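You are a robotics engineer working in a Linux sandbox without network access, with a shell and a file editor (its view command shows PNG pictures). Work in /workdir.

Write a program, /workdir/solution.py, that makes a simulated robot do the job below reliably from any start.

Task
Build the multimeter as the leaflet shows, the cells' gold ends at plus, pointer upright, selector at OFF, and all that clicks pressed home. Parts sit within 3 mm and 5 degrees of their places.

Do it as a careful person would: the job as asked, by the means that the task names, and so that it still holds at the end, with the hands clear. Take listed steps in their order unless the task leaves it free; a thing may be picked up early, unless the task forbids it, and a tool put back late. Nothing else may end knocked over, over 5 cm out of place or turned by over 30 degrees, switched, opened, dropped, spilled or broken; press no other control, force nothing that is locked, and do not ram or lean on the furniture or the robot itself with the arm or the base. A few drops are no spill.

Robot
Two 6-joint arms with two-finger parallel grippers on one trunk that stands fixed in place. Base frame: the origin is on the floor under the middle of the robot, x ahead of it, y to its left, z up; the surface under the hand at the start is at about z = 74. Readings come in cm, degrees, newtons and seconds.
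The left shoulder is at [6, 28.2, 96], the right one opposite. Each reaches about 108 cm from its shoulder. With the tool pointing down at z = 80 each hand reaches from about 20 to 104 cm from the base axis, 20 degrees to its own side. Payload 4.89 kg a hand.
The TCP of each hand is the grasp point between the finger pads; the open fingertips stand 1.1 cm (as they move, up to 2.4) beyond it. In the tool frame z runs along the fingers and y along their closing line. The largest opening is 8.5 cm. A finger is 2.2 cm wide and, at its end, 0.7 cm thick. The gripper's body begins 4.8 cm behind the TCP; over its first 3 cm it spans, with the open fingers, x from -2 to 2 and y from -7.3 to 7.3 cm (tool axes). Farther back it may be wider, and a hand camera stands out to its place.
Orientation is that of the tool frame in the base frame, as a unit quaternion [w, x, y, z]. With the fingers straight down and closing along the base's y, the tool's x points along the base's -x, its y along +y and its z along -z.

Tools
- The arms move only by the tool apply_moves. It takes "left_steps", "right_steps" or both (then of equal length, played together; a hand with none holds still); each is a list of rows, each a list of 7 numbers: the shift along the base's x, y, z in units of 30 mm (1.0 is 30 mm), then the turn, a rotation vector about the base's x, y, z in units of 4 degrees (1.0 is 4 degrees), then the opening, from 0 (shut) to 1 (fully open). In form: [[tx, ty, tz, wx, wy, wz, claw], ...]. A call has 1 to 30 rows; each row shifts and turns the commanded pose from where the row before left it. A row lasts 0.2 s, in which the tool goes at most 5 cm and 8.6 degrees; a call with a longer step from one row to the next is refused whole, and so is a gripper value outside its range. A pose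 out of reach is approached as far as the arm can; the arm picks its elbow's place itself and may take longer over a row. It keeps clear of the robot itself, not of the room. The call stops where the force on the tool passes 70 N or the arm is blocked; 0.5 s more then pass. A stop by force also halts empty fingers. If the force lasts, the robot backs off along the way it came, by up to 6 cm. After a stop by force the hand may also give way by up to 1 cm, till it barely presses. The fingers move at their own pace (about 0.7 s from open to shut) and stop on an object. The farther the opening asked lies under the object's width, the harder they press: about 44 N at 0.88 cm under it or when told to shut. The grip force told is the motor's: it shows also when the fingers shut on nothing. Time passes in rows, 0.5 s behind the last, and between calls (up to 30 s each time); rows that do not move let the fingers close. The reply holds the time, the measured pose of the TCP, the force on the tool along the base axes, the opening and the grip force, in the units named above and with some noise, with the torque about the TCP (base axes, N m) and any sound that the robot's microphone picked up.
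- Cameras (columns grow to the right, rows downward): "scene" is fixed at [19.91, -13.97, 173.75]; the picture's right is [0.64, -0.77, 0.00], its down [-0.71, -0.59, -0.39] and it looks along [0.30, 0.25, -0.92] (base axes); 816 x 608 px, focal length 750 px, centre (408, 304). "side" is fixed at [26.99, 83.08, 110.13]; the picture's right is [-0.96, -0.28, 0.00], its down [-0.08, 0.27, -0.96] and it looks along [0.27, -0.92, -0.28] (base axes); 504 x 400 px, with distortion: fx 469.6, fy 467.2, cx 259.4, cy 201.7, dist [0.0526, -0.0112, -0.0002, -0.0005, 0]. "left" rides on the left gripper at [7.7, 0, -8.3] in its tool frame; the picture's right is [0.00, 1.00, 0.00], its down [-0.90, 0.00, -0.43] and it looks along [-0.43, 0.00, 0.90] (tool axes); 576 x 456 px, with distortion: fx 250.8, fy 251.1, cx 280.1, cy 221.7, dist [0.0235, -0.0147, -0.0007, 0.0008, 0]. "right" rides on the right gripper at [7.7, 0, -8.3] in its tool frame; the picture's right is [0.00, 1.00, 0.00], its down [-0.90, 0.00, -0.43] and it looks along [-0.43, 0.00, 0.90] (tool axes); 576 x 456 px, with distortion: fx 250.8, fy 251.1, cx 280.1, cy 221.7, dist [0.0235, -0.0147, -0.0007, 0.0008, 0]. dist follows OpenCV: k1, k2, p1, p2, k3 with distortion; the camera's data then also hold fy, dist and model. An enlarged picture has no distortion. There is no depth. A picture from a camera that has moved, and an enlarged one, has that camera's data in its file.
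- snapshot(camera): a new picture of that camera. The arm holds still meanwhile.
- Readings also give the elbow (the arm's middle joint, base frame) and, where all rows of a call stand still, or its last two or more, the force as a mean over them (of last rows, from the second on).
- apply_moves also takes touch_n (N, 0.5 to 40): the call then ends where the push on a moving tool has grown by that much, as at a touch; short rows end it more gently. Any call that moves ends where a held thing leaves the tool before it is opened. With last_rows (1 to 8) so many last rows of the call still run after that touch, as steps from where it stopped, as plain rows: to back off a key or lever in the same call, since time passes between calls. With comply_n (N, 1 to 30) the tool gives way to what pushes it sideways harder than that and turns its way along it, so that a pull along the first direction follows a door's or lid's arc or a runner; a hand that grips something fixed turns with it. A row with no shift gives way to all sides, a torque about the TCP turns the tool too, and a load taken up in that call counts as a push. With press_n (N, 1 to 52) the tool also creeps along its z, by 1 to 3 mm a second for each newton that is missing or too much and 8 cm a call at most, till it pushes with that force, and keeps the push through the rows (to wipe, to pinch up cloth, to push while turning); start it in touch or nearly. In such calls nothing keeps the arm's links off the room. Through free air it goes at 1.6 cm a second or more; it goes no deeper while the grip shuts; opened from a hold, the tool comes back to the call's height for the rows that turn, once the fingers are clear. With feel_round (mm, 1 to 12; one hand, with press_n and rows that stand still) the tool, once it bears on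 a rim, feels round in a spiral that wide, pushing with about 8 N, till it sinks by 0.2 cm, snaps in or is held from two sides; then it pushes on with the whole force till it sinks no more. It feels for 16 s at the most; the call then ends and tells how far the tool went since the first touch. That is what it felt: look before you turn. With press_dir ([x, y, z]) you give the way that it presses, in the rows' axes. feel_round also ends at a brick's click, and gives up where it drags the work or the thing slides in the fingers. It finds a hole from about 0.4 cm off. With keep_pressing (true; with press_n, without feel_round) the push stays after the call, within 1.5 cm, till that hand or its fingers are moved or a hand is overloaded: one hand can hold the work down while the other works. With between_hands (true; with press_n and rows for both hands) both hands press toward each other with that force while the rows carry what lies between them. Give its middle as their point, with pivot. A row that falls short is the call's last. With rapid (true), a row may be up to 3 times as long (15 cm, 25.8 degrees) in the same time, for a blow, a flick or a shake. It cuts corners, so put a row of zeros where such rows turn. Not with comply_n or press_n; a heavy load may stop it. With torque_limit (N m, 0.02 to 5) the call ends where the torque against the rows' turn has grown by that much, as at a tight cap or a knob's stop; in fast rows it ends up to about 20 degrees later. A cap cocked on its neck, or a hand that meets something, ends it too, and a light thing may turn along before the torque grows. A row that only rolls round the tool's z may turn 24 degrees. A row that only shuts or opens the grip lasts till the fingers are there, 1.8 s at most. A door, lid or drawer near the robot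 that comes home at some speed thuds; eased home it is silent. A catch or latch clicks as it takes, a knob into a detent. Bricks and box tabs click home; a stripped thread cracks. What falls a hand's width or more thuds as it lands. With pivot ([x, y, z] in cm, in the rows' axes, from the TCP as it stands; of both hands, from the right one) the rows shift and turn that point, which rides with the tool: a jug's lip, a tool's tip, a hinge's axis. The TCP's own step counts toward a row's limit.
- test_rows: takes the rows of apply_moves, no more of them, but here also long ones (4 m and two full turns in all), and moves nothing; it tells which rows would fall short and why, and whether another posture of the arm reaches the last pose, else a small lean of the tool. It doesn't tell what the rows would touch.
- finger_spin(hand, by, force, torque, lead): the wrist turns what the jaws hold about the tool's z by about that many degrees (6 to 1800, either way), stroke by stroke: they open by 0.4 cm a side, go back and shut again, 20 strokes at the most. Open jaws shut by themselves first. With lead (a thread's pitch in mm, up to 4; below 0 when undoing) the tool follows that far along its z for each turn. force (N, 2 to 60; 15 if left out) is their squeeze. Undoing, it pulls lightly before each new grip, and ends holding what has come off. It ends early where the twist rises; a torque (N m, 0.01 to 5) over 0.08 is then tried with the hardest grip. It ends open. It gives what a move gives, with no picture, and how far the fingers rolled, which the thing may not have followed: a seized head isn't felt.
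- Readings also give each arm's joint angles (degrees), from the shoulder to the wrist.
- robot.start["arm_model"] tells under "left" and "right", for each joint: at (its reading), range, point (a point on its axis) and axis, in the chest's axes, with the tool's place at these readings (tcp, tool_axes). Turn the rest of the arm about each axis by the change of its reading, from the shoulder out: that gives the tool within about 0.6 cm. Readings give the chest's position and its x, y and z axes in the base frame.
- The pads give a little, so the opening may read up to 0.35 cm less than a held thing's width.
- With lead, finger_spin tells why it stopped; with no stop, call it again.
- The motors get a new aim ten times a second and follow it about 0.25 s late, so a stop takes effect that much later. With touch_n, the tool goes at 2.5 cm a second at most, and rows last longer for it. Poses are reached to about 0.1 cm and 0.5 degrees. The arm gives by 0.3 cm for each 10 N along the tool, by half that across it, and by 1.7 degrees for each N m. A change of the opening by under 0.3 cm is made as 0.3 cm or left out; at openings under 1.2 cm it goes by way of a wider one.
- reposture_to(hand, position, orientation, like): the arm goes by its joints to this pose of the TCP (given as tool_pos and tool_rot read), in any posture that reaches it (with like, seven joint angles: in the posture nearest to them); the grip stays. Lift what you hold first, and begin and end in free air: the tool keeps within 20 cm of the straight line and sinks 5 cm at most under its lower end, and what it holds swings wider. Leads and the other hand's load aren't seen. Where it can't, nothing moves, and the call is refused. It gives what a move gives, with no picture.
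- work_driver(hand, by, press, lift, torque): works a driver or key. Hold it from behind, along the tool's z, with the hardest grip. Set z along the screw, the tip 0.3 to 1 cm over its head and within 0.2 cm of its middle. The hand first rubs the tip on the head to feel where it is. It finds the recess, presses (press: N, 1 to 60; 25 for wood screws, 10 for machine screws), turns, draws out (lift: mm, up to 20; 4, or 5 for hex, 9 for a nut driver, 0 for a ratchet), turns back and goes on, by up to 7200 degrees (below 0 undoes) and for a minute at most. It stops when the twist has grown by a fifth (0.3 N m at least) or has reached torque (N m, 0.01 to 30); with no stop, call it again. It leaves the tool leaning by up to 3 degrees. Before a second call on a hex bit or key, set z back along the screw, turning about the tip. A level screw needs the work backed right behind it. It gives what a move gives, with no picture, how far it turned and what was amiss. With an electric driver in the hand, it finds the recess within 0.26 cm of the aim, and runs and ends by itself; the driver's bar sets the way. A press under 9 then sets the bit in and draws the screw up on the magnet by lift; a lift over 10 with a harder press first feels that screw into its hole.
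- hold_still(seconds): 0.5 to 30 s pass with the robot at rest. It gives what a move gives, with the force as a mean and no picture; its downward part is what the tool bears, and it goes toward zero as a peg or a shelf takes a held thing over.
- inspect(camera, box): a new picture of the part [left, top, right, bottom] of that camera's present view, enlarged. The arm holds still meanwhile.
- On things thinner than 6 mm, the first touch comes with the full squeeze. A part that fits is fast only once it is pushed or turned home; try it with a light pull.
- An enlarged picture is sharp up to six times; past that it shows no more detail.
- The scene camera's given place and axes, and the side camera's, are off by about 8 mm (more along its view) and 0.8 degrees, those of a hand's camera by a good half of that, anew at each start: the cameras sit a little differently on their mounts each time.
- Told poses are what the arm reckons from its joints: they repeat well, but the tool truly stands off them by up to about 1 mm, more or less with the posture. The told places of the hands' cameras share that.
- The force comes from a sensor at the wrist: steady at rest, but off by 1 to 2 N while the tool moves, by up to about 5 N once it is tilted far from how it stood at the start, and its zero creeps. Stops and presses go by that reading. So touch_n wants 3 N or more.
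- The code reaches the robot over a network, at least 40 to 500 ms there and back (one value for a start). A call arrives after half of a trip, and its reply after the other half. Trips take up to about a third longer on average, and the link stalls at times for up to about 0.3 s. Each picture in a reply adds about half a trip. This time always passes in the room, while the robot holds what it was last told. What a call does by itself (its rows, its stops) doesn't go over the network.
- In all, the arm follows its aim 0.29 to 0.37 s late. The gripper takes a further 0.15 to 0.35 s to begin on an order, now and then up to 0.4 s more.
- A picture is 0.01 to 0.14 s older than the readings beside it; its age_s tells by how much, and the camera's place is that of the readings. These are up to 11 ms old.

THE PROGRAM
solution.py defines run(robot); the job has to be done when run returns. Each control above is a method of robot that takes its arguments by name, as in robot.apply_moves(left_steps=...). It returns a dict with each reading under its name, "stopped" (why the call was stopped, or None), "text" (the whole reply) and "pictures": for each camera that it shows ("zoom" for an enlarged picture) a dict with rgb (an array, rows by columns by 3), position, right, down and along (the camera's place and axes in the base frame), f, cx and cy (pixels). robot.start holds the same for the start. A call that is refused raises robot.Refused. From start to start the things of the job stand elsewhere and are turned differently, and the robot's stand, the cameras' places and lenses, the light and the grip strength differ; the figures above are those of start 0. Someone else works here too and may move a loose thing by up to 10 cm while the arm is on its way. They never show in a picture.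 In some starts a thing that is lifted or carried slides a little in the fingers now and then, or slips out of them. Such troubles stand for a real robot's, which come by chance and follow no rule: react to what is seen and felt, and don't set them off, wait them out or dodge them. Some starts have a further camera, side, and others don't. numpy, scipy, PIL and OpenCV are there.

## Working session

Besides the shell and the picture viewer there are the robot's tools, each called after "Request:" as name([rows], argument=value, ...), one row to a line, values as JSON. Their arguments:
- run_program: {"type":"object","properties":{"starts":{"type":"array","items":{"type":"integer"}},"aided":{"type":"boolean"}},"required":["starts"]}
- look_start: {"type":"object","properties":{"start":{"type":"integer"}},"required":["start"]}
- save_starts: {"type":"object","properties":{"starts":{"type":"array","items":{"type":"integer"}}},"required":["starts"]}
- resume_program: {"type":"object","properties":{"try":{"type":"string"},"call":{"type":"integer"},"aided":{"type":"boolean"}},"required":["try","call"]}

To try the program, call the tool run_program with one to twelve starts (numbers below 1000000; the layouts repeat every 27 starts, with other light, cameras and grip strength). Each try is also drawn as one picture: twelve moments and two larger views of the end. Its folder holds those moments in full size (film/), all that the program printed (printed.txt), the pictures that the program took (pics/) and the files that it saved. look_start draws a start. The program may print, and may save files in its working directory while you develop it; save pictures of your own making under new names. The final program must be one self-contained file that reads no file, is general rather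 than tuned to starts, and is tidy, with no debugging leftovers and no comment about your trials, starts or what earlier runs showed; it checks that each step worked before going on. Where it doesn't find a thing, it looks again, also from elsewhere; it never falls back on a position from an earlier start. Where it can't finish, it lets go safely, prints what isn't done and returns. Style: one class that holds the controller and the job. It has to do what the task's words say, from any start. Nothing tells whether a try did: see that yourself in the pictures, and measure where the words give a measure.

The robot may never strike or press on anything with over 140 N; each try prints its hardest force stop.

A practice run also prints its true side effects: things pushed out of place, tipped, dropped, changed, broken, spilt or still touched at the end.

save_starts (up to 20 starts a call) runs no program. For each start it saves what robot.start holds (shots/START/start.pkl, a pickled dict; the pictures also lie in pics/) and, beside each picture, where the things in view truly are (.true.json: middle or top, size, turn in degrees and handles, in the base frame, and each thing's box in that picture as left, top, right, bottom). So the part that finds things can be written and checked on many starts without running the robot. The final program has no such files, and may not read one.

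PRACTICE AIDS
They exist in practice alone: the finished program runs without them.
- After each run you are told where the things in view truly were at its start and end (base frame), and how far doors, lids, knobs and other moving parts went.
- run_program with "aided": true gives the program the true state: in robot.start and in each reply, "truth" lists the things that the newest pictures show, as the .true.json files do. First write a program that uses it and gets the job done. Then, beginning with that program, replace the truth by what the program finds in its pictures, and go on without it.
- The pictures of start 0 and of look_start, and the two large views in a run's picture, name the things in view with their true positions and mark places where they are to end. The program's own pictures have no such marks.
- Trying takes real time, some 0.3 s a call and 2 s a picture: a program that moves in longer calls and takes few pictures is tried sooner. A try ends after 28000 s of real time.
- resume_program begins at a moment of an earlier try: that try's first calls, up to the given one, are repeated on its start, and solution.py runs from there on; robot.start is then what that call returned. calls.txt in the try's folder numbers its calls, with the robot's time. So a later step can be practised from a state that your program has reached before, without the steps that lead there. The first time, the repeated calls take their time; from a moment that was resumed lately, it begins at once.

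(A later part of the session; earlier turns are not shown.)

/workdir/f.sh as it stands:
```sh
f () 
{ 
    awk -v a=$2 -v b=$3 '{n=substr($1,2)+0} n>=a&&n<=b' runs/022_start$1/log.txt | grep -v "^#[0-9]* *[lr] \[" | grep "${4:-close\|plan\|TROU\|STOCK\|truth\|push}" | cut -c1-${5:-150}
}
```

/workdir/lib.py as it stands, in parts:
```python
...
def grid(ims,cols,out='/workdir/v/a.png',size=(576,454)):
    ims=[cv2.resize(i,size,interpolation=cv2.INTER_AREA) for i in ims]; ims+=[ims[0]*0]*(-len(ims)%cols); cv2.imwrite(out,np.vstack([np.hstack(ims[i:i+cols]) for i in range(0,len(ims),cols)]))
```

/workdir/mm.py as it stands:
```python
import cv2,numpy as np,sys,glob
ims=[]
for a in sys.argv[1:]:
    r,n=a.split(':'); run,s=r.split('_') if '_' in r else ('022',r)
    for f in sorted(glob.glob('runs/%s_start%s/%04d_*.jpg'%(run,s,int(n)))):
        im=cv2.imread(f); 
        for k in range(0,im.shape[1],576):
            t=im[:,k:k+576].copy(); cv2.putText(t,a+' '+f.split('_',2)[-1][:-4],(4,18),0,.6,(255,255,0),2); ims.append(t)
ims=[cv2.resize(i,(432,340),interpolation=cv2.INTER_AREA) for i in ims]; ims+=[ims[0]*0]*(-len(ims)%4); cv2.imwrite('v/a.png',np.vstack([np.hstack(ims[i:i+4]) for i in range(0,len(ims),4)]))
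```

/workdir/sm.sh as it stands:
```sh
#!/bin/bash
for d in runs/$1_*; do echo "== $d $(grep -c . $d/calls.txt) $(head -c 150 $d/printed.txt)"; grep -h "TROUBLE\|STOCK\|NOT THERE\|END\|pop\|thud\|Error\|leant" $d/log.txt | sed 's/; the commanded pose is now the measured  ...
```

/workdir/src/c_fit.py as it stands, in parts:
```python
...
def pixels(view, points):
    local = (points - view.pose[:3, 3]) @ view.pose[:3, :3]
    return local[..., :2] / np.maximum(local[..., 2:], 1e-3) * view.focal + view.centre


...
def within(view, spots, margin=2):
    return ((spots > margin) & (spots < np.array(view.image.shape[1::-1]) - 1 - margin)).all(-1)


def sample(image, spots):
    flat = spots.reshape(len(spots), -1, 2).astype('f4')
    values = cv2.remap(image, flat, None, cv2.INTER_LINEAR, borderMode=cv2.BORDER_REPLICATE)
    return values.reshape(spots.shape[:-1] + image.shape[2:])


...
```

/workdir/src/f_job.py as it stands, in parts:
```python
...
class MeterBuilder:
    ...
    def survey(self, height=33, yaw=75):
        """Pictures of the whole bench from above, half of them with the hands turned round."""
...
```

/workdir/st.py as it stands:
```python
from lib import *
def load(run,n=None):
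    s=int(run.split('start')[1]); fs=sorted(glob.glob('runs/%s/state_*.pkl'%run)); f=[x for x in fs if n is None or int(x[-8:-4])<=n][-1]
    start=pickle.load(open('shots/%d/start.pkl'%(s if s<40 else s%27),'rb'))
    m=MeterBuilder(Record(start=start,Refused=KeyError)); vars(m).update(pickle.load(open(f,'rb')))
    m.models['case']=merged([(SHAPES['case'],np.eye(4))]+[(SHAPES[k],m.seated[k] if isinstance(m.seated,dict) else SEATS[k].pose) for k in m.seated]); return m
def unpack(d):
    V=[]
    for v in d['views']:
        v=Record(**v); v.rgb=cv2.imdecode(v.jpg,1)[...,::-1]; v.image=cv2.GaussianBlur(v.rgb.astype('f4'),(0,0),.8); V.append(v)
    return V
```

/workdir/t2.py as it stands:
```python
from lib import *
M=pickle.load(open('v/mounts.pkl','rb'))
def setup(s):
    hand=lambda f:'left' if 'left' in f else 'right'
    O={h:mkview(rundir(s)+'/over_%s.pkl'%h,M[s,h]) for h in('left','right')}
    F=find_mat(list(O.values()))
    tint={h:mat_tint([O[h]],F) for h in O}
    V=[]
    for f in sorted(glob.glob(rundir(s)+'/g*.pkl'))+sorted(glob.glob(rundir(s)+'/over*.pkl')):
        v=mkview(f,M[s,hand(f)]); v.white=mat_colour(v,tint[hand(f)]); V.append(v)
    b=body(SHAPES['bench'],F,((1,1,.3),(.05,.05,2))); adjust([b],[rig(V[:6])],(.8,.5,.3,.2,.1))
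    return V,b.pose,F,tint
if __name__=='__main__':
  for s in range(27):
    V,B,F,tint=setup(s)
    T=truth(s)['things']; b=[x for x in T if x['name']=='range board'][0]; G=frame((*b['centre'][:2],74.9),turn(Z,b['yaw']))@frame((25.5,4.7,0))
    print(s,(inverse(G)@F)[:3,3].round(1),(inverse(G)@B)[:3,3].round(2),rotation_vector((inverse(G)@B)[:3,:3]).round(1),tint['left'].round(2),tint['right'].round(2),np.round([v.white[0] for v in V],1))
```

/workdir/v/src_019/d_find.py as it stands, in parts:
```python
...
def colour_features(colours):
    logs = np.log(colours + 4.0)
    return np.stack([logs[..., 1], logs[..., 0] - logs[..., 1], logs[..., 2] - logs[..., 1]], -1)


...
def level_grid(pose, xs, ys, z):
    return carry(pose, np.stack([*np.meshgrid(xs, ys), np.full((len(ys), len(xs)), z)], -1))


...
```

View /workdir/v/a.png

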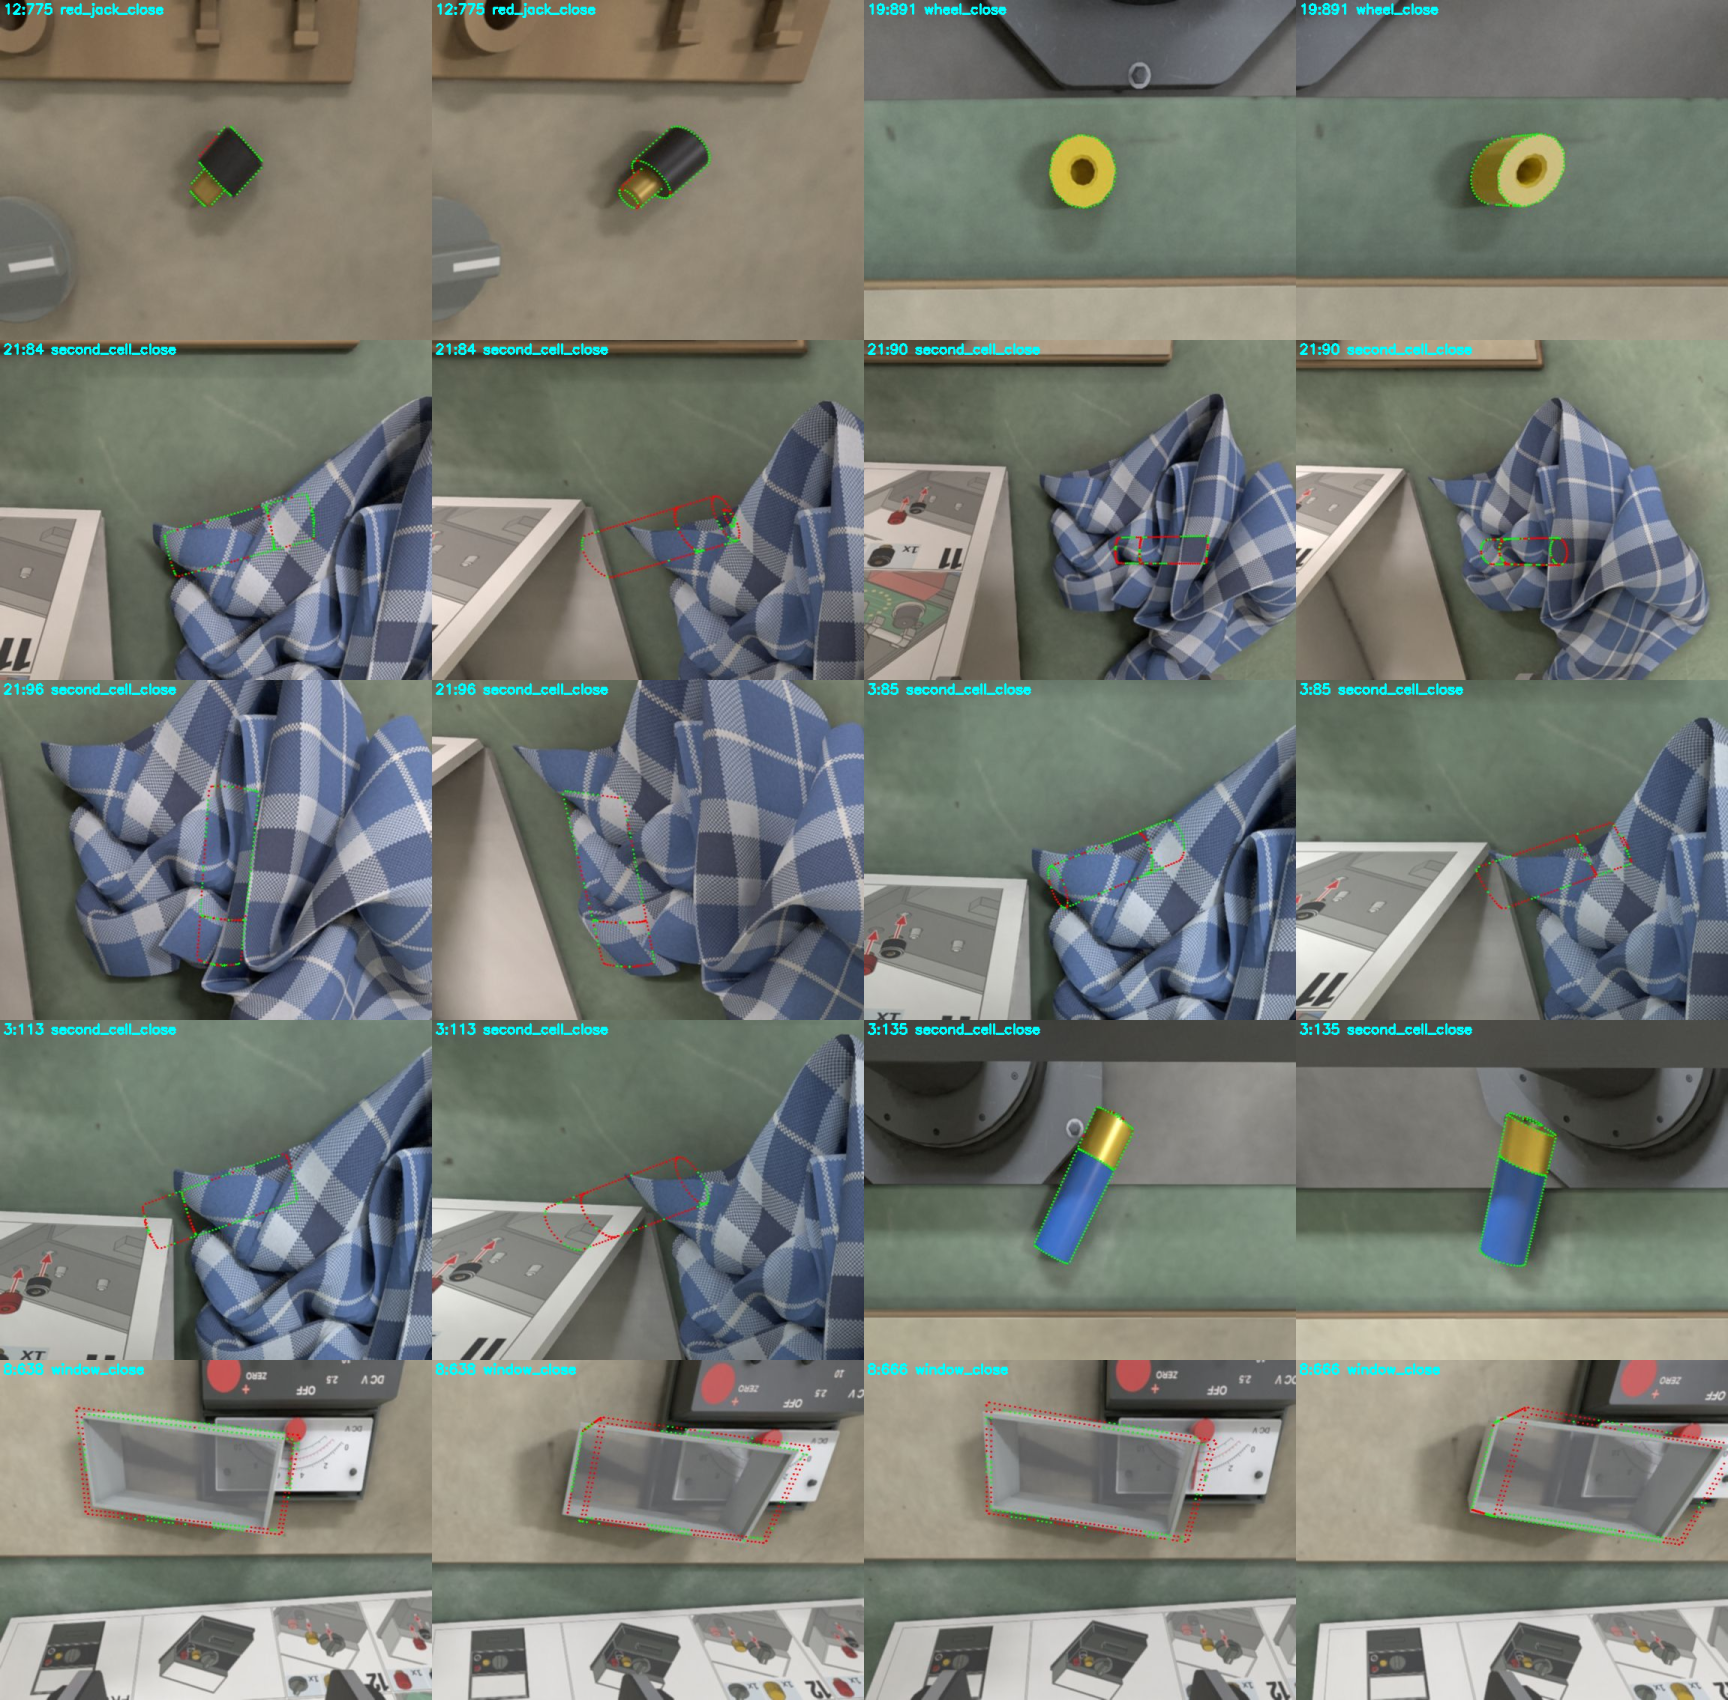

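```bash
cd /workdir; g(){ awk -v a=$2 -v b=$3 '{n=substr($1,2)+0} n>=a&&n<=b' runs/022_start$1/log.txt | grep -v "fit pick" | sed 's/stopped in row/row/; s/{.touch_n.: 5}/T/' | cut -c1-${4:-190}; }; declare -f g >> f.sh; g 3 452 465; echo; g 3 516 520;echo; g 8 565 580; echo; g 8 627 632; echo; g 13 364 380; echo;  g 13 605 660
```

```text
#452     T l [25.84, -0.12, 77.63] F[0.3, 0.5, -0.1] w4.32/0.1 
#453      l [25.85, -0.12, 77.63] F[0.3, 0.7, 2.7] w3.13/17.0 
#456      l [28.9, 1.05, 82.98] F[1.3, 0.2, -0.3] w2.64/0.1 ['row 6 (left hand): the held thing left the tool']
#456   TROUBLE fuse the part left the fingers ['insert', 'travel', 'follow']
#457 ===== fuse t 859.4 cpu 113
#465   close fuse moved [-0.58 -0.92 -0.02] tilt 90 merit 0.52 match 0.60  
#465   truth fuse err [-0.   -0.12  0.02] tilt 90 vs 2 in case [  3.51 -15.98   0.3 ]
#465   plan S0.9 right lean 0/0 gap 0.21/0.13 w3.16 tip [-0.15 -0.01  0.  ]

#516      r [23.42, -28.2, 76.89] F[0.0, -0.3, 1.3] w2.48/17.6 
#519      r [36.97, -7.22, 84.46] F[0.6, -0.8, 0.0] w2.07/0.1 ['row 21 (right hand): the held thing left the tool']
#519   TROUBLE rotor the part left the fingers ['insert', 'travel', 'follow']
#520 ===== rotor t 974.1 cpu 124

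#565     T r [42.96, -12.8, 79.67] F[0.4, 0.5, -0.5] w6.4/0.0 
#566      r [42.95, -12.8, 79.67] F[0.2, 0.2, 0.4] w5.24/20.6 
#569      r [43.13, -10.97, 86.43] F[0.5, 0.3, -0.2] w4.8/0.1 ['row 6 (right hand): the held thing left the tool']
#569   TROUBLE panel the part left the fingers ['insert', 'travel', 'follow']
#570 ===== panel t 1191.1 cpu 143
#576   close panel moved [-0.08 -1.74 -0.75] tilt 0 merit 0.89 match 0.95  
#576   truth panel err [-0.04  0.02  0.09] tilt 0 vs 0 in case [14.81 -1.35  1.46]
#576   plan S0.2 left lean 0/0 gap 1.94/0.22 w5.20 tip [-1.8   0.    2.68]

#627     T r [52.55, -11.12, 80.47] F[0.8, 0.6, 0.4] w6.4/0.0 
#628      r [52.55, -11.12, 80.47] F[0.6, 0.5, 0.3] w5.2/20.6 
#631      r [50.92, -1.27, 86.41] F[0.7, 0.5, -0.6] w4.64/0.1 ['row 12 (right hand): the held thing left the tool']
#631   TROUBLE window the part left the fingers ['insert', 'travel', 'follow']
#632 ===== window t 1320.6 cpu 149

#366     T r [64.28, -32.25, 77.93] F[-0.9, 0.8, -0.4] w2.6/0.0 
#367      r [64.28, -32.25, 77.93] F[-1.1, 1.0, -0.3] w1.4/16.0 
#370      r [63.31, -31.49, 79.95] F[-0.6, 1.0, -0.6] w0.88/0.0 ['row 9 (right hand): the held thing left the tool']
#370   TROUBLE buzzer the part left the fingers ['put_down', 'travel', 'follow']
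#371 ===== buzzer t 725.8 cpu 98
#377   close buzzer moved [-0.95  0.31 -0.03] tilt 92 merit 0.89 match 0.97 LEANS 
#377   truth buzzer err [-0.03 -0.    0.26] tilt 92 vs 90 in case [28.81  2.83  0.54]
#377   plan R1.0 right lean 32/36 gap 0.24/0.21 w1.40 tip [-0.1   0.    0.64]

#606     T l [69.57, 26.17, 79.09] F[0.9, 1.3, 0.8] w6.44/0.1 
#607      l [69.57, 26.17, 79.09] F[1.2, 1.2, 1.1] w5.24/19.4 
#611     T l [59.35, 0.62, 84.32] F[1.0, 0.7, 0.3] w5.24/19.1 
#615   fit sight [[0.02 0.14 0.04] [-0.   0.   0.1] m0.82 n1812] [[-0.04  0.04 -0.  ] [-0.1  0.4 -0.2] m0.62 n498] off seat [-0.03 -0.07  4.8 ] [ 0.   0.4 -0.3]
#618   fit sight [[-0.01 -0.02  0.04] [-0. -0.  0.] m0.83 n1713] [[-0.   -0.02  0.  ] [0.1 0.  0.1] m0.62 n510] off seat [-0.04 -0.    4.39] [ 0.1  0.4 -0.2]
#620     T l [59.37, 0.68, 80.65] F[1.5, 0.3, 1.2] w5.24/19.4 ['row 12 (left hand): TOUCH']
#621     T l [59.42, 0.66, 80.67] F[1.6, 0.5, 2.1] w5.24/19.5 ['row 5 (left hand): TOUCH']
#622     {'press_n': 10} l [59.45, 0.64, 80.66] F[0.2, 1.9, 9.4] w5.24/19.5 
#622   push panel held 10 1.15 -> 1.14 
#626   fit sight [[0.03 0.   0.05] [-0.  0. -0.] m0.81 n1731] [[ 0.01 -0.01  0.01] [-0.  -0.3 -0. ] m0.64 n509] off seat [-0.05 -0.04  4.48] [-0.3 -0.2 -0.4]
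#629   fit sight [[-0.02 -0.01  0.03] [-0.  0.  0.] m0.83 n1719] [[-0.   -0.01 -0.03] [ 0.1 -0.1 -0.2] m0.61 n510] off seat [ 0.   -0.    4.39] [ 0.1  0.2 -0.1]
#631     T l [59.44, 0.54, 80.66] F[0.9, 0.3, 0.9] w5.24/19.1 ['row 11 (left hand): TOUCH']
#632     T l [59.44, 0.54, 80.68] F[0.5, 0.7, 2.8] w5.24/19.0 ['row 5 (left hand): TOUCH']
#633     {'press_n': 10, 'feel_round': 2} l [59.34, 0.44, 80.67] F[4.4, 1.5, 6.9] w5.24/19.4 ['the left tool went since the first touch: [-0.11, -0.13, -0.01]']
#633   push panel held 10 1.14 -> 1.13 
#637   fit sight [[0.01 0.04 0.06] [-0.  0.  0.] m0.83 n1770] [[0.04 0.06 0.08] [ 0.1 -0.5  0.2] m0.62 n491] off seat [ 0.19 -0.18  4.48] [ 0.1 -0.5  0.6]
#640   fit sight [[ 0.03 -0.01  0.02] [-0.  0. -0.] m0.82 n1706] [[ 0.03 -0.03 -0.04] [-0.1 -0.  -0. ] m0.64 n505] off seat [-0.04 -0.03  4.42] [0.  0.  0.1]
#642     T l [59.43, 0.53, 80.65] F[1.1, 0.6, 2.0] w5.24/19.7 ['row 9 (left hand): TOUCH']
#643     T l [59.41, 0.52, 80.66] F[1.0, 0.6, 1.4] w5.24/19.2 ['row 4 (left hand): TOUCH']
#644     {'press_n': 10, 'feel_round': 3} l [59.79, 0.54, 80.64] F[0.3, 4.0, 6.8] w5.24/18.9 ['the left tool went since the first touch: [0.35, 0.04, 0.0]']
#644   push panel held 10 1.14 -> 1.12 
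#648   fit sight [[-0.02  0.01  0.03] [ 0.  0. -0.] m0.83 n1759] [[ 0.   -0.    0.07] [-0.2 -0.8 -0. ] m0.64 n499] off seat [0.03 0.22 4.52] [-0.  -0.4  0. ]
#651   fit sight [[-0.   -0.01  0.03] [0. 0. 0.] m0.82 n1697] [[-0.01 -0.01 -0.01] [0.1 0.1 0. ] m0.62 n502] off seat [0.03 0.04 4.37] [-0.   0.1  0.1]
#653     T l [59.47, 0.58, 80.63] F[1.3, 0.9, 1.5] w5.24/19.5 ['row 10 (left hand): TOUCH']
#654     T l [59.49, 0.56, 80.65] F[0.9, 0.8, 2.4] w5.24/19.1 ['row 5 (left hand): TOUCH']
#655     {'press_n': 10, 'feel_round': 4} l [59.46, 0.56, 80.62] F[2.7, -0.8, 6.7] w5.24/19.2 ['the left tool went since the first touch: [-0.02, 0.0, -0.01]']
#655   push panel held 10 1.17 -> 1.14 
#657   TROUBLE panel the part does not go in ['insert']
```

```bash
cd /workdir; . ./f.sh; g 13 594 604 | grep -v "^#[0-9]* *[lr] \["; f 13 657 880 | head -30; ls runs/022_start13/06[01]*jpg; python3 mm.py 13:601 13:618 13:629 9:904 9:932 9:854
```

```text
#601   close panel moved [-0.    0.02  0.04] tilt 0 merit 0.52 match 0.62  
#601   plan S0.2 left lean 0/0 gap 1.95/0.22 w5.20 tip [-1.8   0.    2.13]
#657   TROUBLE panel the part does not go in ['insert']
#672   close panel moved [ 0.03 -0.08 -0.05] tilt 0 merit 0.54 match 0.62  
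#672   plan S0.3 left lean 0/0 gap 1.96/0.22 w5.20 tip [-1.8   0.    2.13]
#690   push panel held 10 1.18 -> 1.17 
#698   push panel held 10 1.16 -> 1.14 
#709   push panel held 10 1.16 -> 1.15 
#720   push panel held 10 1.14 -> 1.12 
#723   TROUBLE panel the part does not go in ['insert']
#728   TROUBLE clearing the part left the fingers ['let_go', 'put_down', 'travel']
#735   close panel moved [ 0.07  0.22 -0.03] tilt 0 merit 0.57 match 0.62  
#735   plan S0.7 right lean 10/10 gap 2.03/0.28 w5.20 tip [ 2.05 -0.    2.54]
#737   TROUBLE panel no free way for the right hand ['pick', 'travel']
#743   close panel moved [ 0.01 -0.01 -0.  ] tilt 0 merit 0.56 match 0.63  
#743   plan S0.7 left lean 30/30 gap 2.11/0.28 w5.20 tip [ 1.9  -0.    3.08]
#761   push panel held 10 1.19 -> 1.18 
#769   push panel held 10 1.24 -> 1.22 
#780   push panel held 10 1.18 -> 1.17 
#791   push panel held 10 1.23 -> 1.21 
#793   TROUBLE panel the part does not go in ['insert']
#808   close panel moved [ 0.   -0.04 -0.03] tilt 0 merit 0.58 match 0.60  
#808   plan S0.7 left lean 30/30 gap 2.27/0.30 w5.20 tip [-1.9   0.    3.08]
#826   push panel held 10 0.82 -> 0.79 
#841   push panel held 10 0.89 -> 0.60 
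#858   push panel held 10 1.12 -> 0.68 
#862   TROUBLE panel the part is not where it should be ['insert', 'align', 'sight']
#878   close panel moved [ 0.04 -0.37 -0.41] tilt 0 merit 0.58 match 0.63  
#878   plan S0.7 right lean 0/0 gap 1.82/0.22 w5.20 tip [ 1.8  -0.    2.13]
#880   TROUBLE panel no free way for the right hand ['pick', 'travel']
runs/022_start13/0601_panel_close.jpg
runs/022_start13/0604_panel_pick.jpg
runs/022_start13/0615_panel_sight.jpg
runs/022_start13/0618_panel_sight.jpg
```

View /workdir/v/a.png

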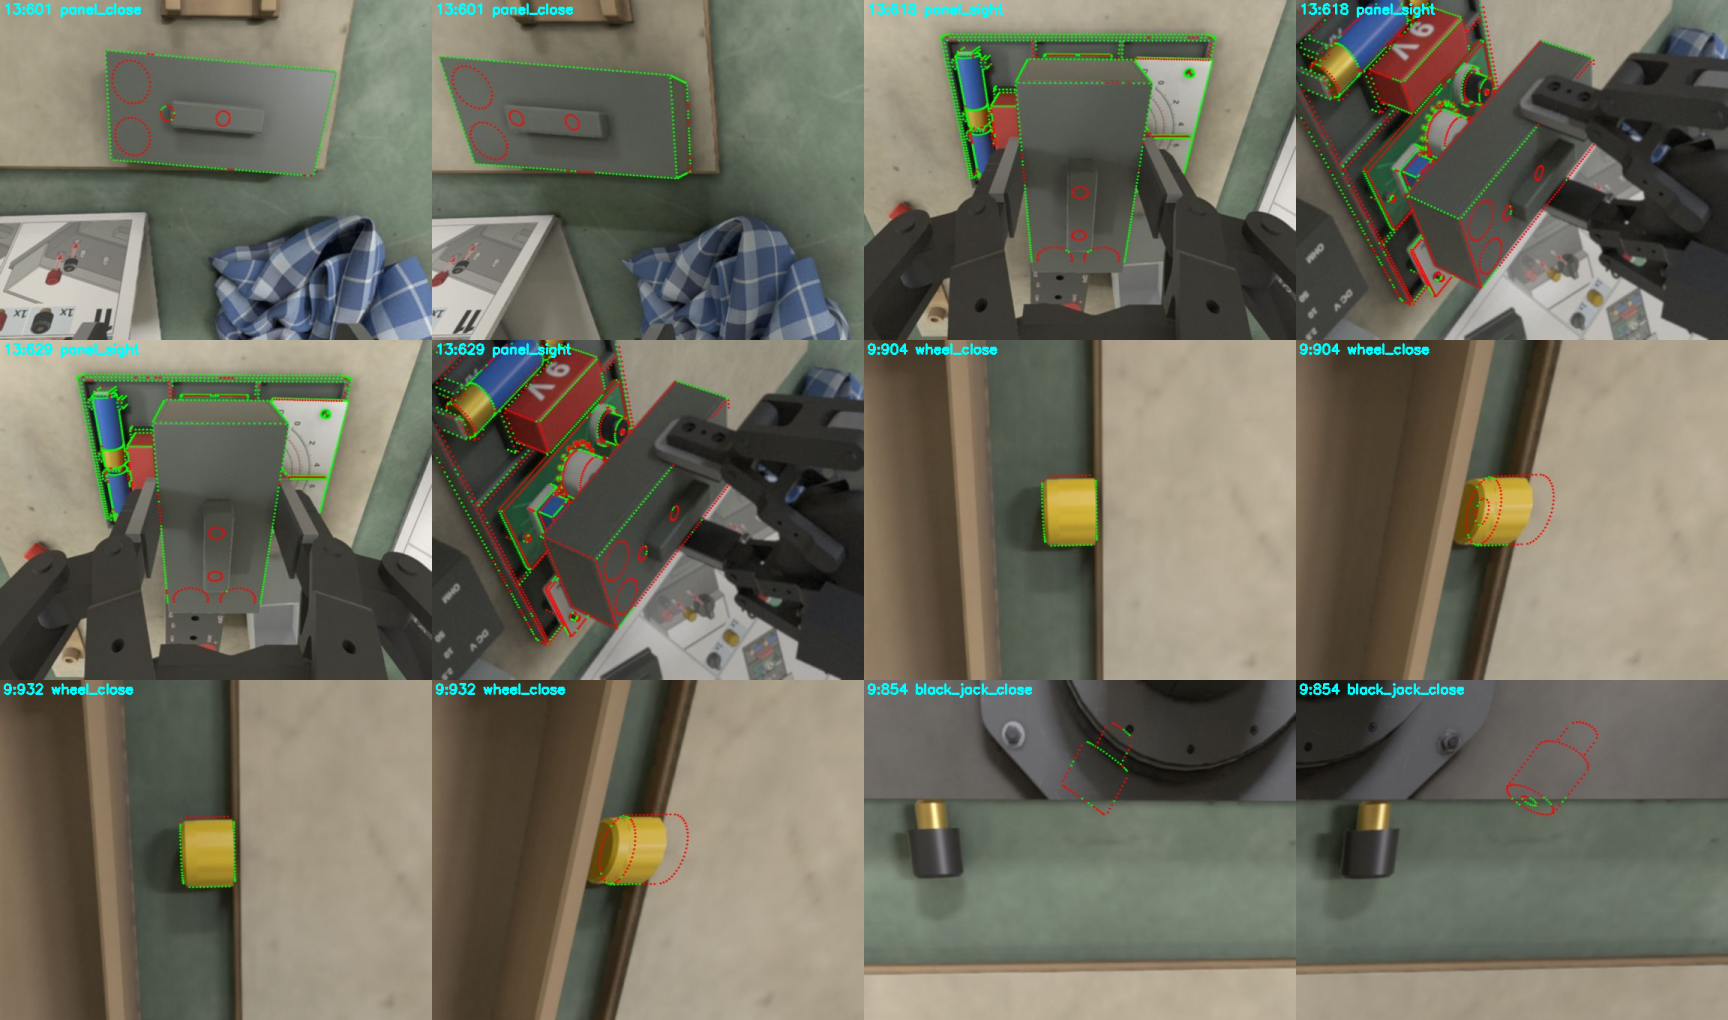

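```bash
cd /workdir; . ./f.sh; g 23 412 432 | grep -v "^#[0-9]* *[lr] \[\|press_n" | cut -c1-160; echo; g 23 778 801 | grep -v "^#[0-9]* *[lr] \[\|press_n" | sed "s/.'hardest.*//" | cut -c1-160; echo; g 9 838 846; echo;  g 4 312 320; echo; g 8 295 303; for k in pointer wheel selector black_jack; do echo $k; for s in 3 4 9 10 22 23; do echo -n "$s: "; grep "push $k" runs/022_start$s/log.txt | awk '{printf "%s%s %s>%s%s | ",substr($4,1,1),$5,$6,$8,substr($9,1,1)}'; echo; done; done
```

```text
#412     T r [52.96, -4.23, 79.91] F[1.0, 0.0, 0.9] w3.17/16.4 ['row 6 (right hand): TOUCH']
#413   push fuse held 10 0.40 -> 0.32 
#418   fit sight [[0.01 0.01 0.03] [ 0.  -0.   0.1] m0.92 n1370] [[ 0.02  0.04 -0.04] [ 0.   0.6 -1.1] m0.83 n206] off seat [0.01 0.01 0.29] [-0.   0.4 -0.8]
#418   truth fuse err [-0.05 -0.06  0.07] tilt 90 vs 1 in case [-3.38  1.16  2.42]
#422     T r [52.93, -4.21, 80.1] F[0.4, 0.4, 1.0] w0.0/43.9 ['row 14 (right hand): TOUCH']
#423     T r [52.96, -4.19, 80.11] F[0.4, 0.1, 0.8] w0.0/43.6 ['row 5 (right hand): TOUCH']
#424   push fuse tips 14 0.28 -> 0.12 
#425   push fuse tips 26 0.12 -> -0.09 CLICK
#426   push fuse tips 38 -0.09 -> -0.10 CLICK
#432   fit sight [[0.11 0.01 0.03] [-0.1  0.   0. ] m0.91 n1621] [[0.01 0.01 0.06] [ 0.  -0.1  0.8] m0.72 n202] off seat [-0.09  0.01  0.36] [-0.   0.4 -0.1]
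#432   truth fuse err [-0.06 -0.05  0.42] tilt 90 vs 23 in case [-3.49  1.15  2.13]
#432   TROUBLE fuse the part does not go home []

#779   fit sight [[0.04 0.17 0.07] [-0.  -0.  -0.2] m0.85 n389] [[ 0.02  0.08 -0.04] [-0.3 -0.2 -0. ] m0.70 n85] off seat [ 0.01 -0.03  1.27] [-0.2 -0.2 -0. ]
#781     T r [55.97, 6.94, 81.71] F[-0.1, 0.5, 1.1] w1.4/16.2 
#782     T r [56.09, 6.93, 81.68] F[-0.8, -0.1, 1.0] w1.4/16.1 
#786   fit sight [[ 0.01 -0.03  0.06] [-0.  -0.   0.1] m0.93 n683] [[ 0.07 -0.02 -0.14] [-0.6 -0.6  0. ] m0.50 n106] off seat [ 0.07 -0.04  0.22] [-0.6 -0.2  0.
#786   truth black_jack err [-0.09 -0.98 -0.43] tilt 1 vs 0 in case [ 5.65 -1.4   4.5 ]
#790     T r [55.9, 3.73, 82.8] F[0.6, 0.5, 1.3] w0.0/43.9 
#791     T r [55.91, 3.74, 82.8] F[0.7, 0.5, 1.0] w0.0/43.5 
#792   push black_jack tips 14 0.63 -> 0.61 
#793   push black_jack tips 26 0.61 -> 0.59 
#794   push black_jack tips 38 0.59 -> 0.56 
#795   push black_jack tips 52 0.56 -> 0.55 
#801   fit sight [[ 0.05 -0.1   0.05] [-0.  -0.  -0.2] m0.93 n713] [[ 0.55 -0.18 -0.3 ] [-0.7  0.2 -0. ] m0.52 n163] off seat [ 0.57 -0.1  -0.06] [-1.2 -0.1  0.
#801   truth black_jack err [-0.02 -0.53 -0.72] tilt 1 vs 0 in case [ 5.7  -1.39  4.51]
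#801   TROUBLE black_jack the part does not go home []

#839      r [39.1, -40.02, 104.94] F[-0.9, -0.6, -0.3] w8.51/0.0 ['stops so far: 1, the hardest at 70 N']
#841      l [23.16, -9.52, 78.61] F[1.2, 1.2, 1.2] w2.31/0.0 ['stops so far: 1, the hardest at 70 N']
#843      l [23.05, -9.65, 78.71] F[0.7, 1.5, 0.7] w2.31/0.1 ['stops so far: 1, the hardest at 70 N']
#844     T l [23.08, -9.67, 76.85] F[0.3, 1.2, 1.0] w2.31/0.0 ['stops so far: 1, the hardest at 70 N']
#845      l [23.08, -9.67, 76.85] F[0.5, 1.6, 1.3] w0.88/0.1 ['stops so far: 1, the hardest at 70 N', 'row 1 (left hand): the held thing left the tool']
#845   TROUBLE black_jack the fingers did not close on the part ['pick']
#846      l [23.1, -9.65, 80.79] F[0.6, 1.1, 0.2] w0.88/0.1 ['stops so far: 1, the hardest at 70 N']
#846 ===== black_jack t 1517.5 cpu 247

#314   close trimmer moved [0.07 0.03 0.01] tilt 90 merit 0.85 match 0.94  
#314   truth trimmer err [-0.03 -0.01  0.03] tilt 90 vs 90 in case [ 28.06 -21.41  -0.19]
#314   plan R2.8 right lean 25/66 gap 0.08/0.35 w0.60 tip [0.14 0.06 2.52]
#319     T r [27.73, -28.04, 76.84] F[0.8, 0.5, 0.5] w1.25/0.1 
#320      r [27.7, -27.99, 76.9] F[-0.6, 2.4, 3.0] w0.28/0.0 
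#320   TROUBLE trimmer the fingers did not close on the part ['pick']

#295   close trimmer moved [-0.24 -0.16 -1.56] tilt 171 merit 0.81 match 0.90 LEANS 
#295   truth trimmer err [-0.2  -0.17 -1.58] tilt 171 vs 10 in case [ 34.68 -14.58   0.55]
#295   plan R3.7 right lean 39/45 gap 0.09/0.06 w1.40 tip [ 0.25 -0.    0.21]
#300     T r [31.5, -30.24, 78.18] F[1.6, 1.5, 0.9] w2.0/0.2 ['row 4 (right hand): TOUCH']
#301     T r [31.59, -30.28, 78.03] F[0.8, 1.4, 0.6] w2.0/0.0 ['row 3 (right hand): TOUCH']
#302     T r [31.65, -30.23, 77.92] F[1.6, 1.8, 1.2] w2.0/0.1 ['row 3 (right hand): TOUCH']
#303     T r [31.58, -30.25, 77.87] F[2.0, 1.6, 1.8] w2.0/0.1 ['row 3 (right hand): TOUCH']
#303   TROUBLE trimmer something is in the way of the fingers ['pick']
pointer
3: t14 0.11>-0.05C | t26 -0.05>-0.07C | 
4: t14 0.08>-0.05C | t26 -0.05>-0.07C | 
9: t14 -0.02>-0.05C | 
10: t14 0.12>0.02C | t26 0.02>-0.00C | 
22: h10 0.49>0.03C | t14 0.01>-0.02C | 
23: t14 0.11>-0.03C | t26 -0.03>-0.06C | 
wheel
3: t14 0.12>-0.03C | t26 -0.03>-0.05C | 
4: t14 0.11>-0.05C | t26 -0.05>-0.08C | 
9: t14 0.10>-0.05C | t26 -0.05>-0.07C | 
10: t14 -0.04>-0.07C | 
22: t14 0.09>-0.06C | t26 -0.06>-0.08C | 
23: t14 0.04>-0.03C | 
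selector
3: t14 0.06>0.04 | t26 0.04>0.02 | t38 0.02>-0.12C | t52 -0.12>-0.13C | 
4: h10 0.69>0.69 | t14 0.11>0.09 | t26 0.09>0.04 | t38 0.04>-0.05C | t52 -0.05>-0.06C | 
9: t14 0.08>0.05 | t26 0.05>-0.08C | t38 -0.08>-0.09C | 
10: h10 0.63>0.07 | t14 0.11>0.08 | t26 0.08>0.04 | t38 0.04>-0.05C | t52 -0.05>-0.06C | 
22: t14 0.10>0.07 | t26 0.07>0.05 | t38 0.05>-0.05C | t52 -0.05>-0.06C | 
23: t14 0.05>0.02 | t26 0.02>0.01 | t38 0.01>-0.08C | t52 -0.08>-0.09C | 
black_jack
3: t14 0.10>-0.07C | t26 -0.07>-0.08C | 
4: t14 0.10>0.08 | t26 0.08>-0.05C | t38 -0.05>-0.06C | 
9: t14 0.04>-0.10C | t26 -0.10>-0.11C | 
10: t14 0.09>0.05 | t26 0.05>-0.07C | t38 -0.07>-0.08C | 
22: t14 0.09>0.05 | t26 0.05>-0.07C | t38 -0.07>-0.08C | 
23: t14 0.63>0.61 | t26 0.61>0.59 | t38 0.59>0.56 | t52 0.56>0.55 | t14 0.12>-0.04C | t26 -0.04>-0.06C | 
```

```bash
cd /workdir; cp -r src v/src_022; cat t3.py; python3 - <<'E'
import pickle,glob
from st import *
fs=sorted(glob.glob('runs/022*/*close.pkl')); print(len(fs), len(glob.glob('runs/022*/*survey.pkl')))
d=pickle.load(open(fs[5],'rb')); print(d.keys()); t=d['truth']; print(t[0] if isinstance(t,list) else t['things'][0])
E
du -sh runs v; df -h . | tail -1; python3 mm.py 8:295 9:838 9:338 4:314 19:170 3:526
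```

```text
from lib import *
import lib
from t2 import setup,M
NAMES={'meter case':'case','block battery':'battery','switch rotor':'rotor','scale plate':'scale','round cell':'cell','battery cover':'cover','range board':'board','meter fuse':'fuse','buzzer':'buzzer','zero trimmer':'trimmer','range panel':'panel','range selector':'selector','zero wheel':'wheel','red jack':'red_jack','black jack':'black_jack'}
_settle=lib.settle; LOG={}
def settle(fit,views,known):
    flat=rate(fit.model,lying_flat(fit.model,fit.pose,known),views,known,True); LOG[id(fit.model)]=(fit.merit-flat.merit,angle_between(fit.pose[:3,2],Z)); return _settle(fit,views,known)
lib.settle=settle
def run(s,verbose=False):
    t0=time.time()
    V,B,F,tint=setup(s); B[2,3]=74.95
    Lf=find_leaflet(V[6:],B); known=room_solids(B,Lf); T=truth(s)['things']; found={}; line=[]
    for kinds in LOOKALIKES:
        if kinds[0]=='battery':
            hs=[('left' if 'left' in f else 'right') for f in sorted(glob.glob(rundir(s)+'/g*.pkl'))]; R=[]
            for h in('left','right'):
                W=[mkview(rundir(s)+'/f%d_%s.pkl'%(w,h),M[s,h]) for w in (30,100)]
                for v in W: v.marks=[body(shape(pad_solids(v.width),.1),v.tool)]
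                R.append(rig([v for v,k in zip(V,hs) if k==h]+W,(.3,.6)))
            bs=[body(f.model,f.pose,((.5,.5,.02),(.1,.1,3))) for f in found.values()]+[body(SHAPES['bench'],B,((.5,.5,.002),(.01,.01,1)))]
            adjust(bs,R,(.3,.2,.14,.1,.07,.05))
            for v,k in zip(V,hs): v.pose=v.pose@R[k=='right'].offset
            B=bs[-1].pose; known=room_solids(B,Lf)
            for f,b in zip(found.values(),bs): f.pose=b.pose; known=joined([known,placed(f.model.solids,f.pose)])
        fits=tell_apart({k:SHAPES[k] for k in kinds},V[:6],B,known)
        line+=[k+':NONE' for k in kinds if k not in fits]
        for kind,f in fits.items():
            if kind=='case':
                a,b=[lettering(f.pose@frame(axes=turn(Z,q)),V[:6]) for q in (0,180)]; line.append('L%d/%d'%(a,b))
                if b>a: f.pose=f.pose@frame(axes=turn(Z,180))
            found[kind]=f; known=joined([known,placed(f.model.solids,f.pose)])
            c=middle_of(f); tt=[t for t in T if NAMES[t['name']]==kind or NAMES[t['name']]=='cell' and 'cell' in kind]
            d,ft=LOG[id(f.model)]; tilt=angle_between(f.pose[:3,2],Z)
            if not tt:
                if f.merit<.55 or not f.flat or kind=='pointer' and tilt>5: line.append('%s:m%.2f t%.0f d%.2f'%(kind,f.merit,tilt,d))
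                continue
            t=min(tt,key=lambda t:np.linalg.norm(c-t['centre'])); e=c-t['centre']
            lying='cell' in kind or kind=='fuse'; want=90 if lying else t['tilt']
            yaw=(np.degrees(np.arctan2(f.pose[1,0],f.pose[0,0]))-t['yaw']+180)%360-180 if kind in('case','board','scale','panel','selector') and want==0 else 0
            if np.abs(e).max()>.3 or f.merit<.5 or abs(tilt-want)>6 or abs(yaw)>5 or not f.flat: line.append('%s:e%.1f m%.2f t%.0f/%.0f(%.0f d%.2f)'%(kind,np.linalg.norm(e),f.merit,tilt,want,ft,d)+(' YAW%.0f'%yaw if abs(yaw)>5 else ''))
    print(s,'%.0fs'%(time.time()-t0),' | '.join(line),flush=True)
    pickle.dump((B,Lf,{k:f.pose for k,f in found.items()}),open('v/found%d.pkl'%s,'wb'))
    return V,found
if __name__=='__main__':
    S=[int(a) for a in sys.argv[1:]]
    for s in S: V,found=run(s,len(S)==1)
    if len(S)==1: grid([draw(v,[(f.model,f.pose) for f in found.values()]) for v in V[:6]],3)
317 43
dict_keys(['views', 'parts', 'seated', 'bench', 'leaflet', 'kind', 'truth', 'tools', 'widths', 'old', 'slack'])
{'name': 'meter case', 'centre': [59.3, 3.9, 76.3], 'size': [12.4, 17.1, 2.9], 'yaw': -90.0, 'tilt': 0, 'foot_top_z': [74.9, 77.8]}
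2.8G	runs
51M	v
/dev/vda        252G  4.5G   77G   6% /
```

View /workdir/v/a.png

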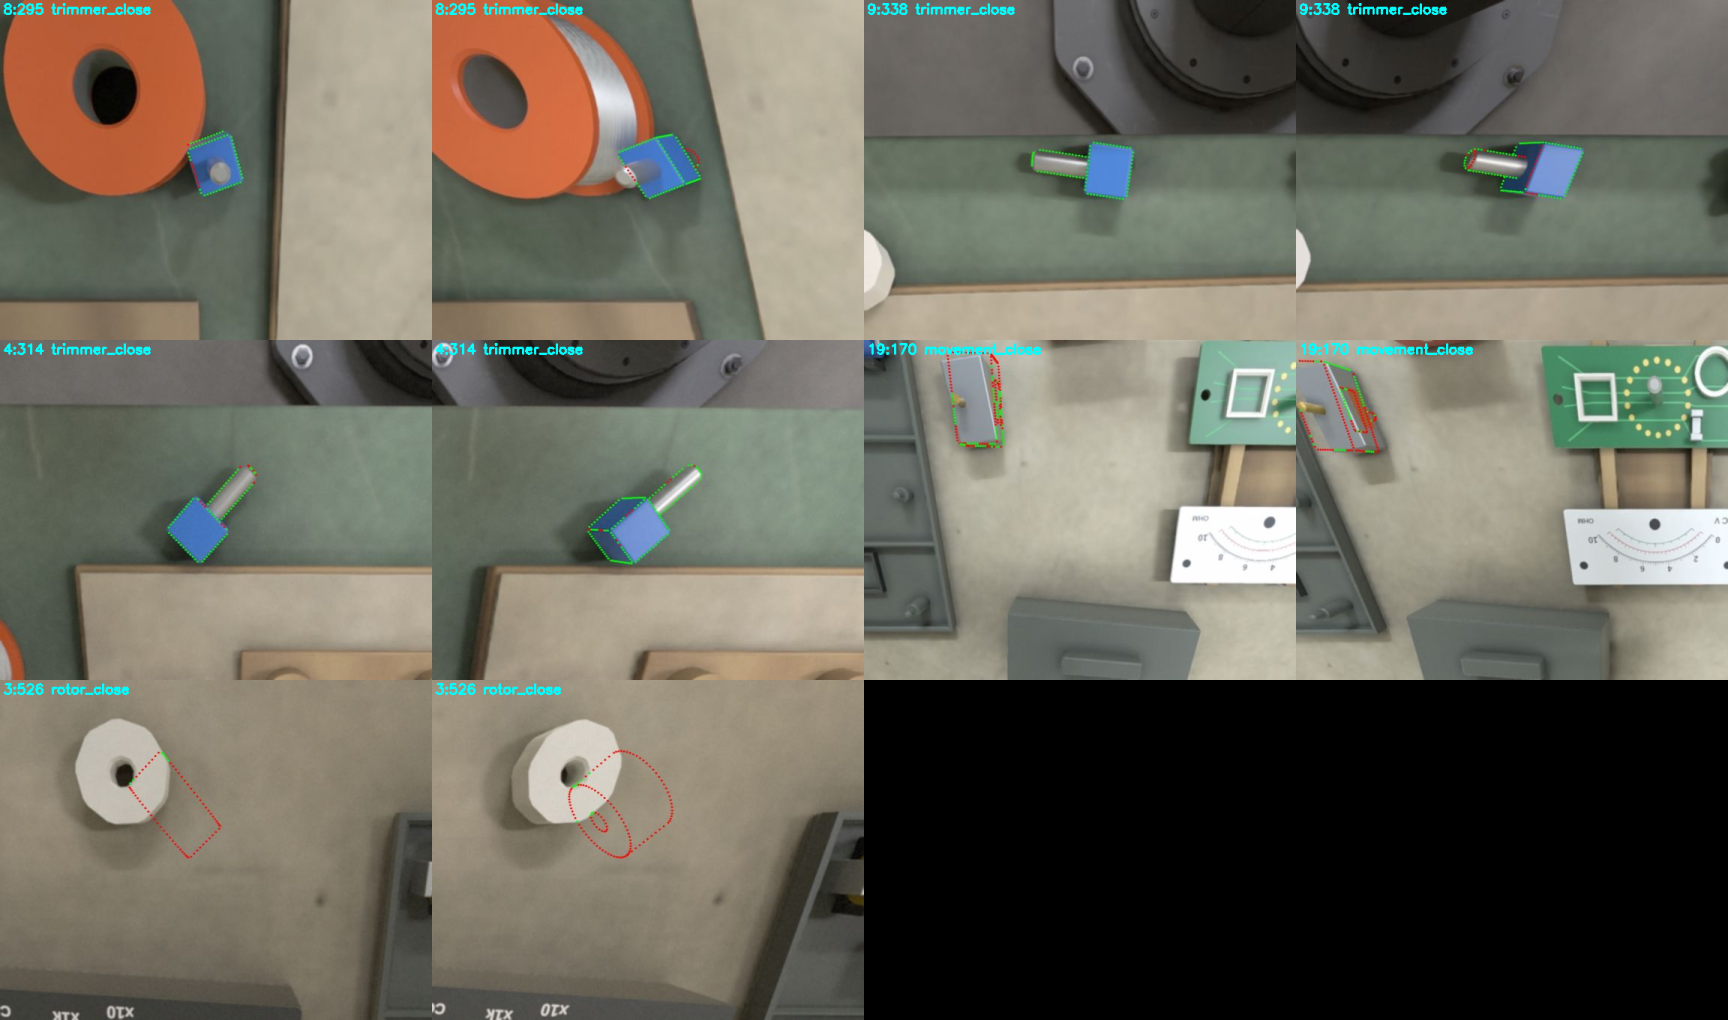

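```bash
cd /workdir; export OMP_NUM_THREADS=1; cat > t20.py <<'E'
from st import *
from t2 import setup
out=[];cl=[]
for s in range(27):
    V,B,F,tint=setup(s); B,Lf,P=pickle.load(open('v/found%d.pkl'%s,'rb'))
    ys=np.arange(-28,-20,.1); r=[]
    for xs in (np.arange(-28,-10,.5),np.arange(10,28,.5)):
        g=level_grid(B,xs,ys,-.9); pr=[]
        for v in V[:6]:
            sp=pixels(v,g); ok=within(v,sp).all(0)
            if ok.sum()>5: pr.append(np.median(colour_features(sample(v.image,sp))[:,ok,1],1))
        p=np.mean(pr,0); r.append(ys[np.argmax(p[:-2]-p[2:])+1])
    out.append('%d:%.1f/%.1f'%(s,*r))
    g=level_grid(B,np.arange(-55,-15,.25),np.arange(12,40,.25),0); im=np.zeros(g.shape,'f4')
    for v in V[::-1]:
        sp=pixels(v,g); ok=within(v,sp); im[ok]=sample(v.image,sp)[ok]
    cl.append(im[::-1,:,::-1].astype('u1'))
print(' '.join(out)); grid(cl,9,size=(160,112))
E
python3 t20.py
```

```text
numpy/_core/fromnumeric.py:3860: RuntimeWarning: Mean of empty slice.
  return _methods._mean(a, axis=axis, dtype=dtype,
numpy/_core/_methods.py:144: RuntimeWarning: invalid value encountered in scalar divide
  ret = ret.dtype.type(ret / rcount)
Traceback (most recent call last):
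  File "/workdir/t20.py", line 12, in <module>
    p=np.mean(pr,0); r.append(ys[np.argmax(p[:-2]-p[2:])+1])
                                           ~^^^^^
IndexError: invalid index to scalar variable.
```

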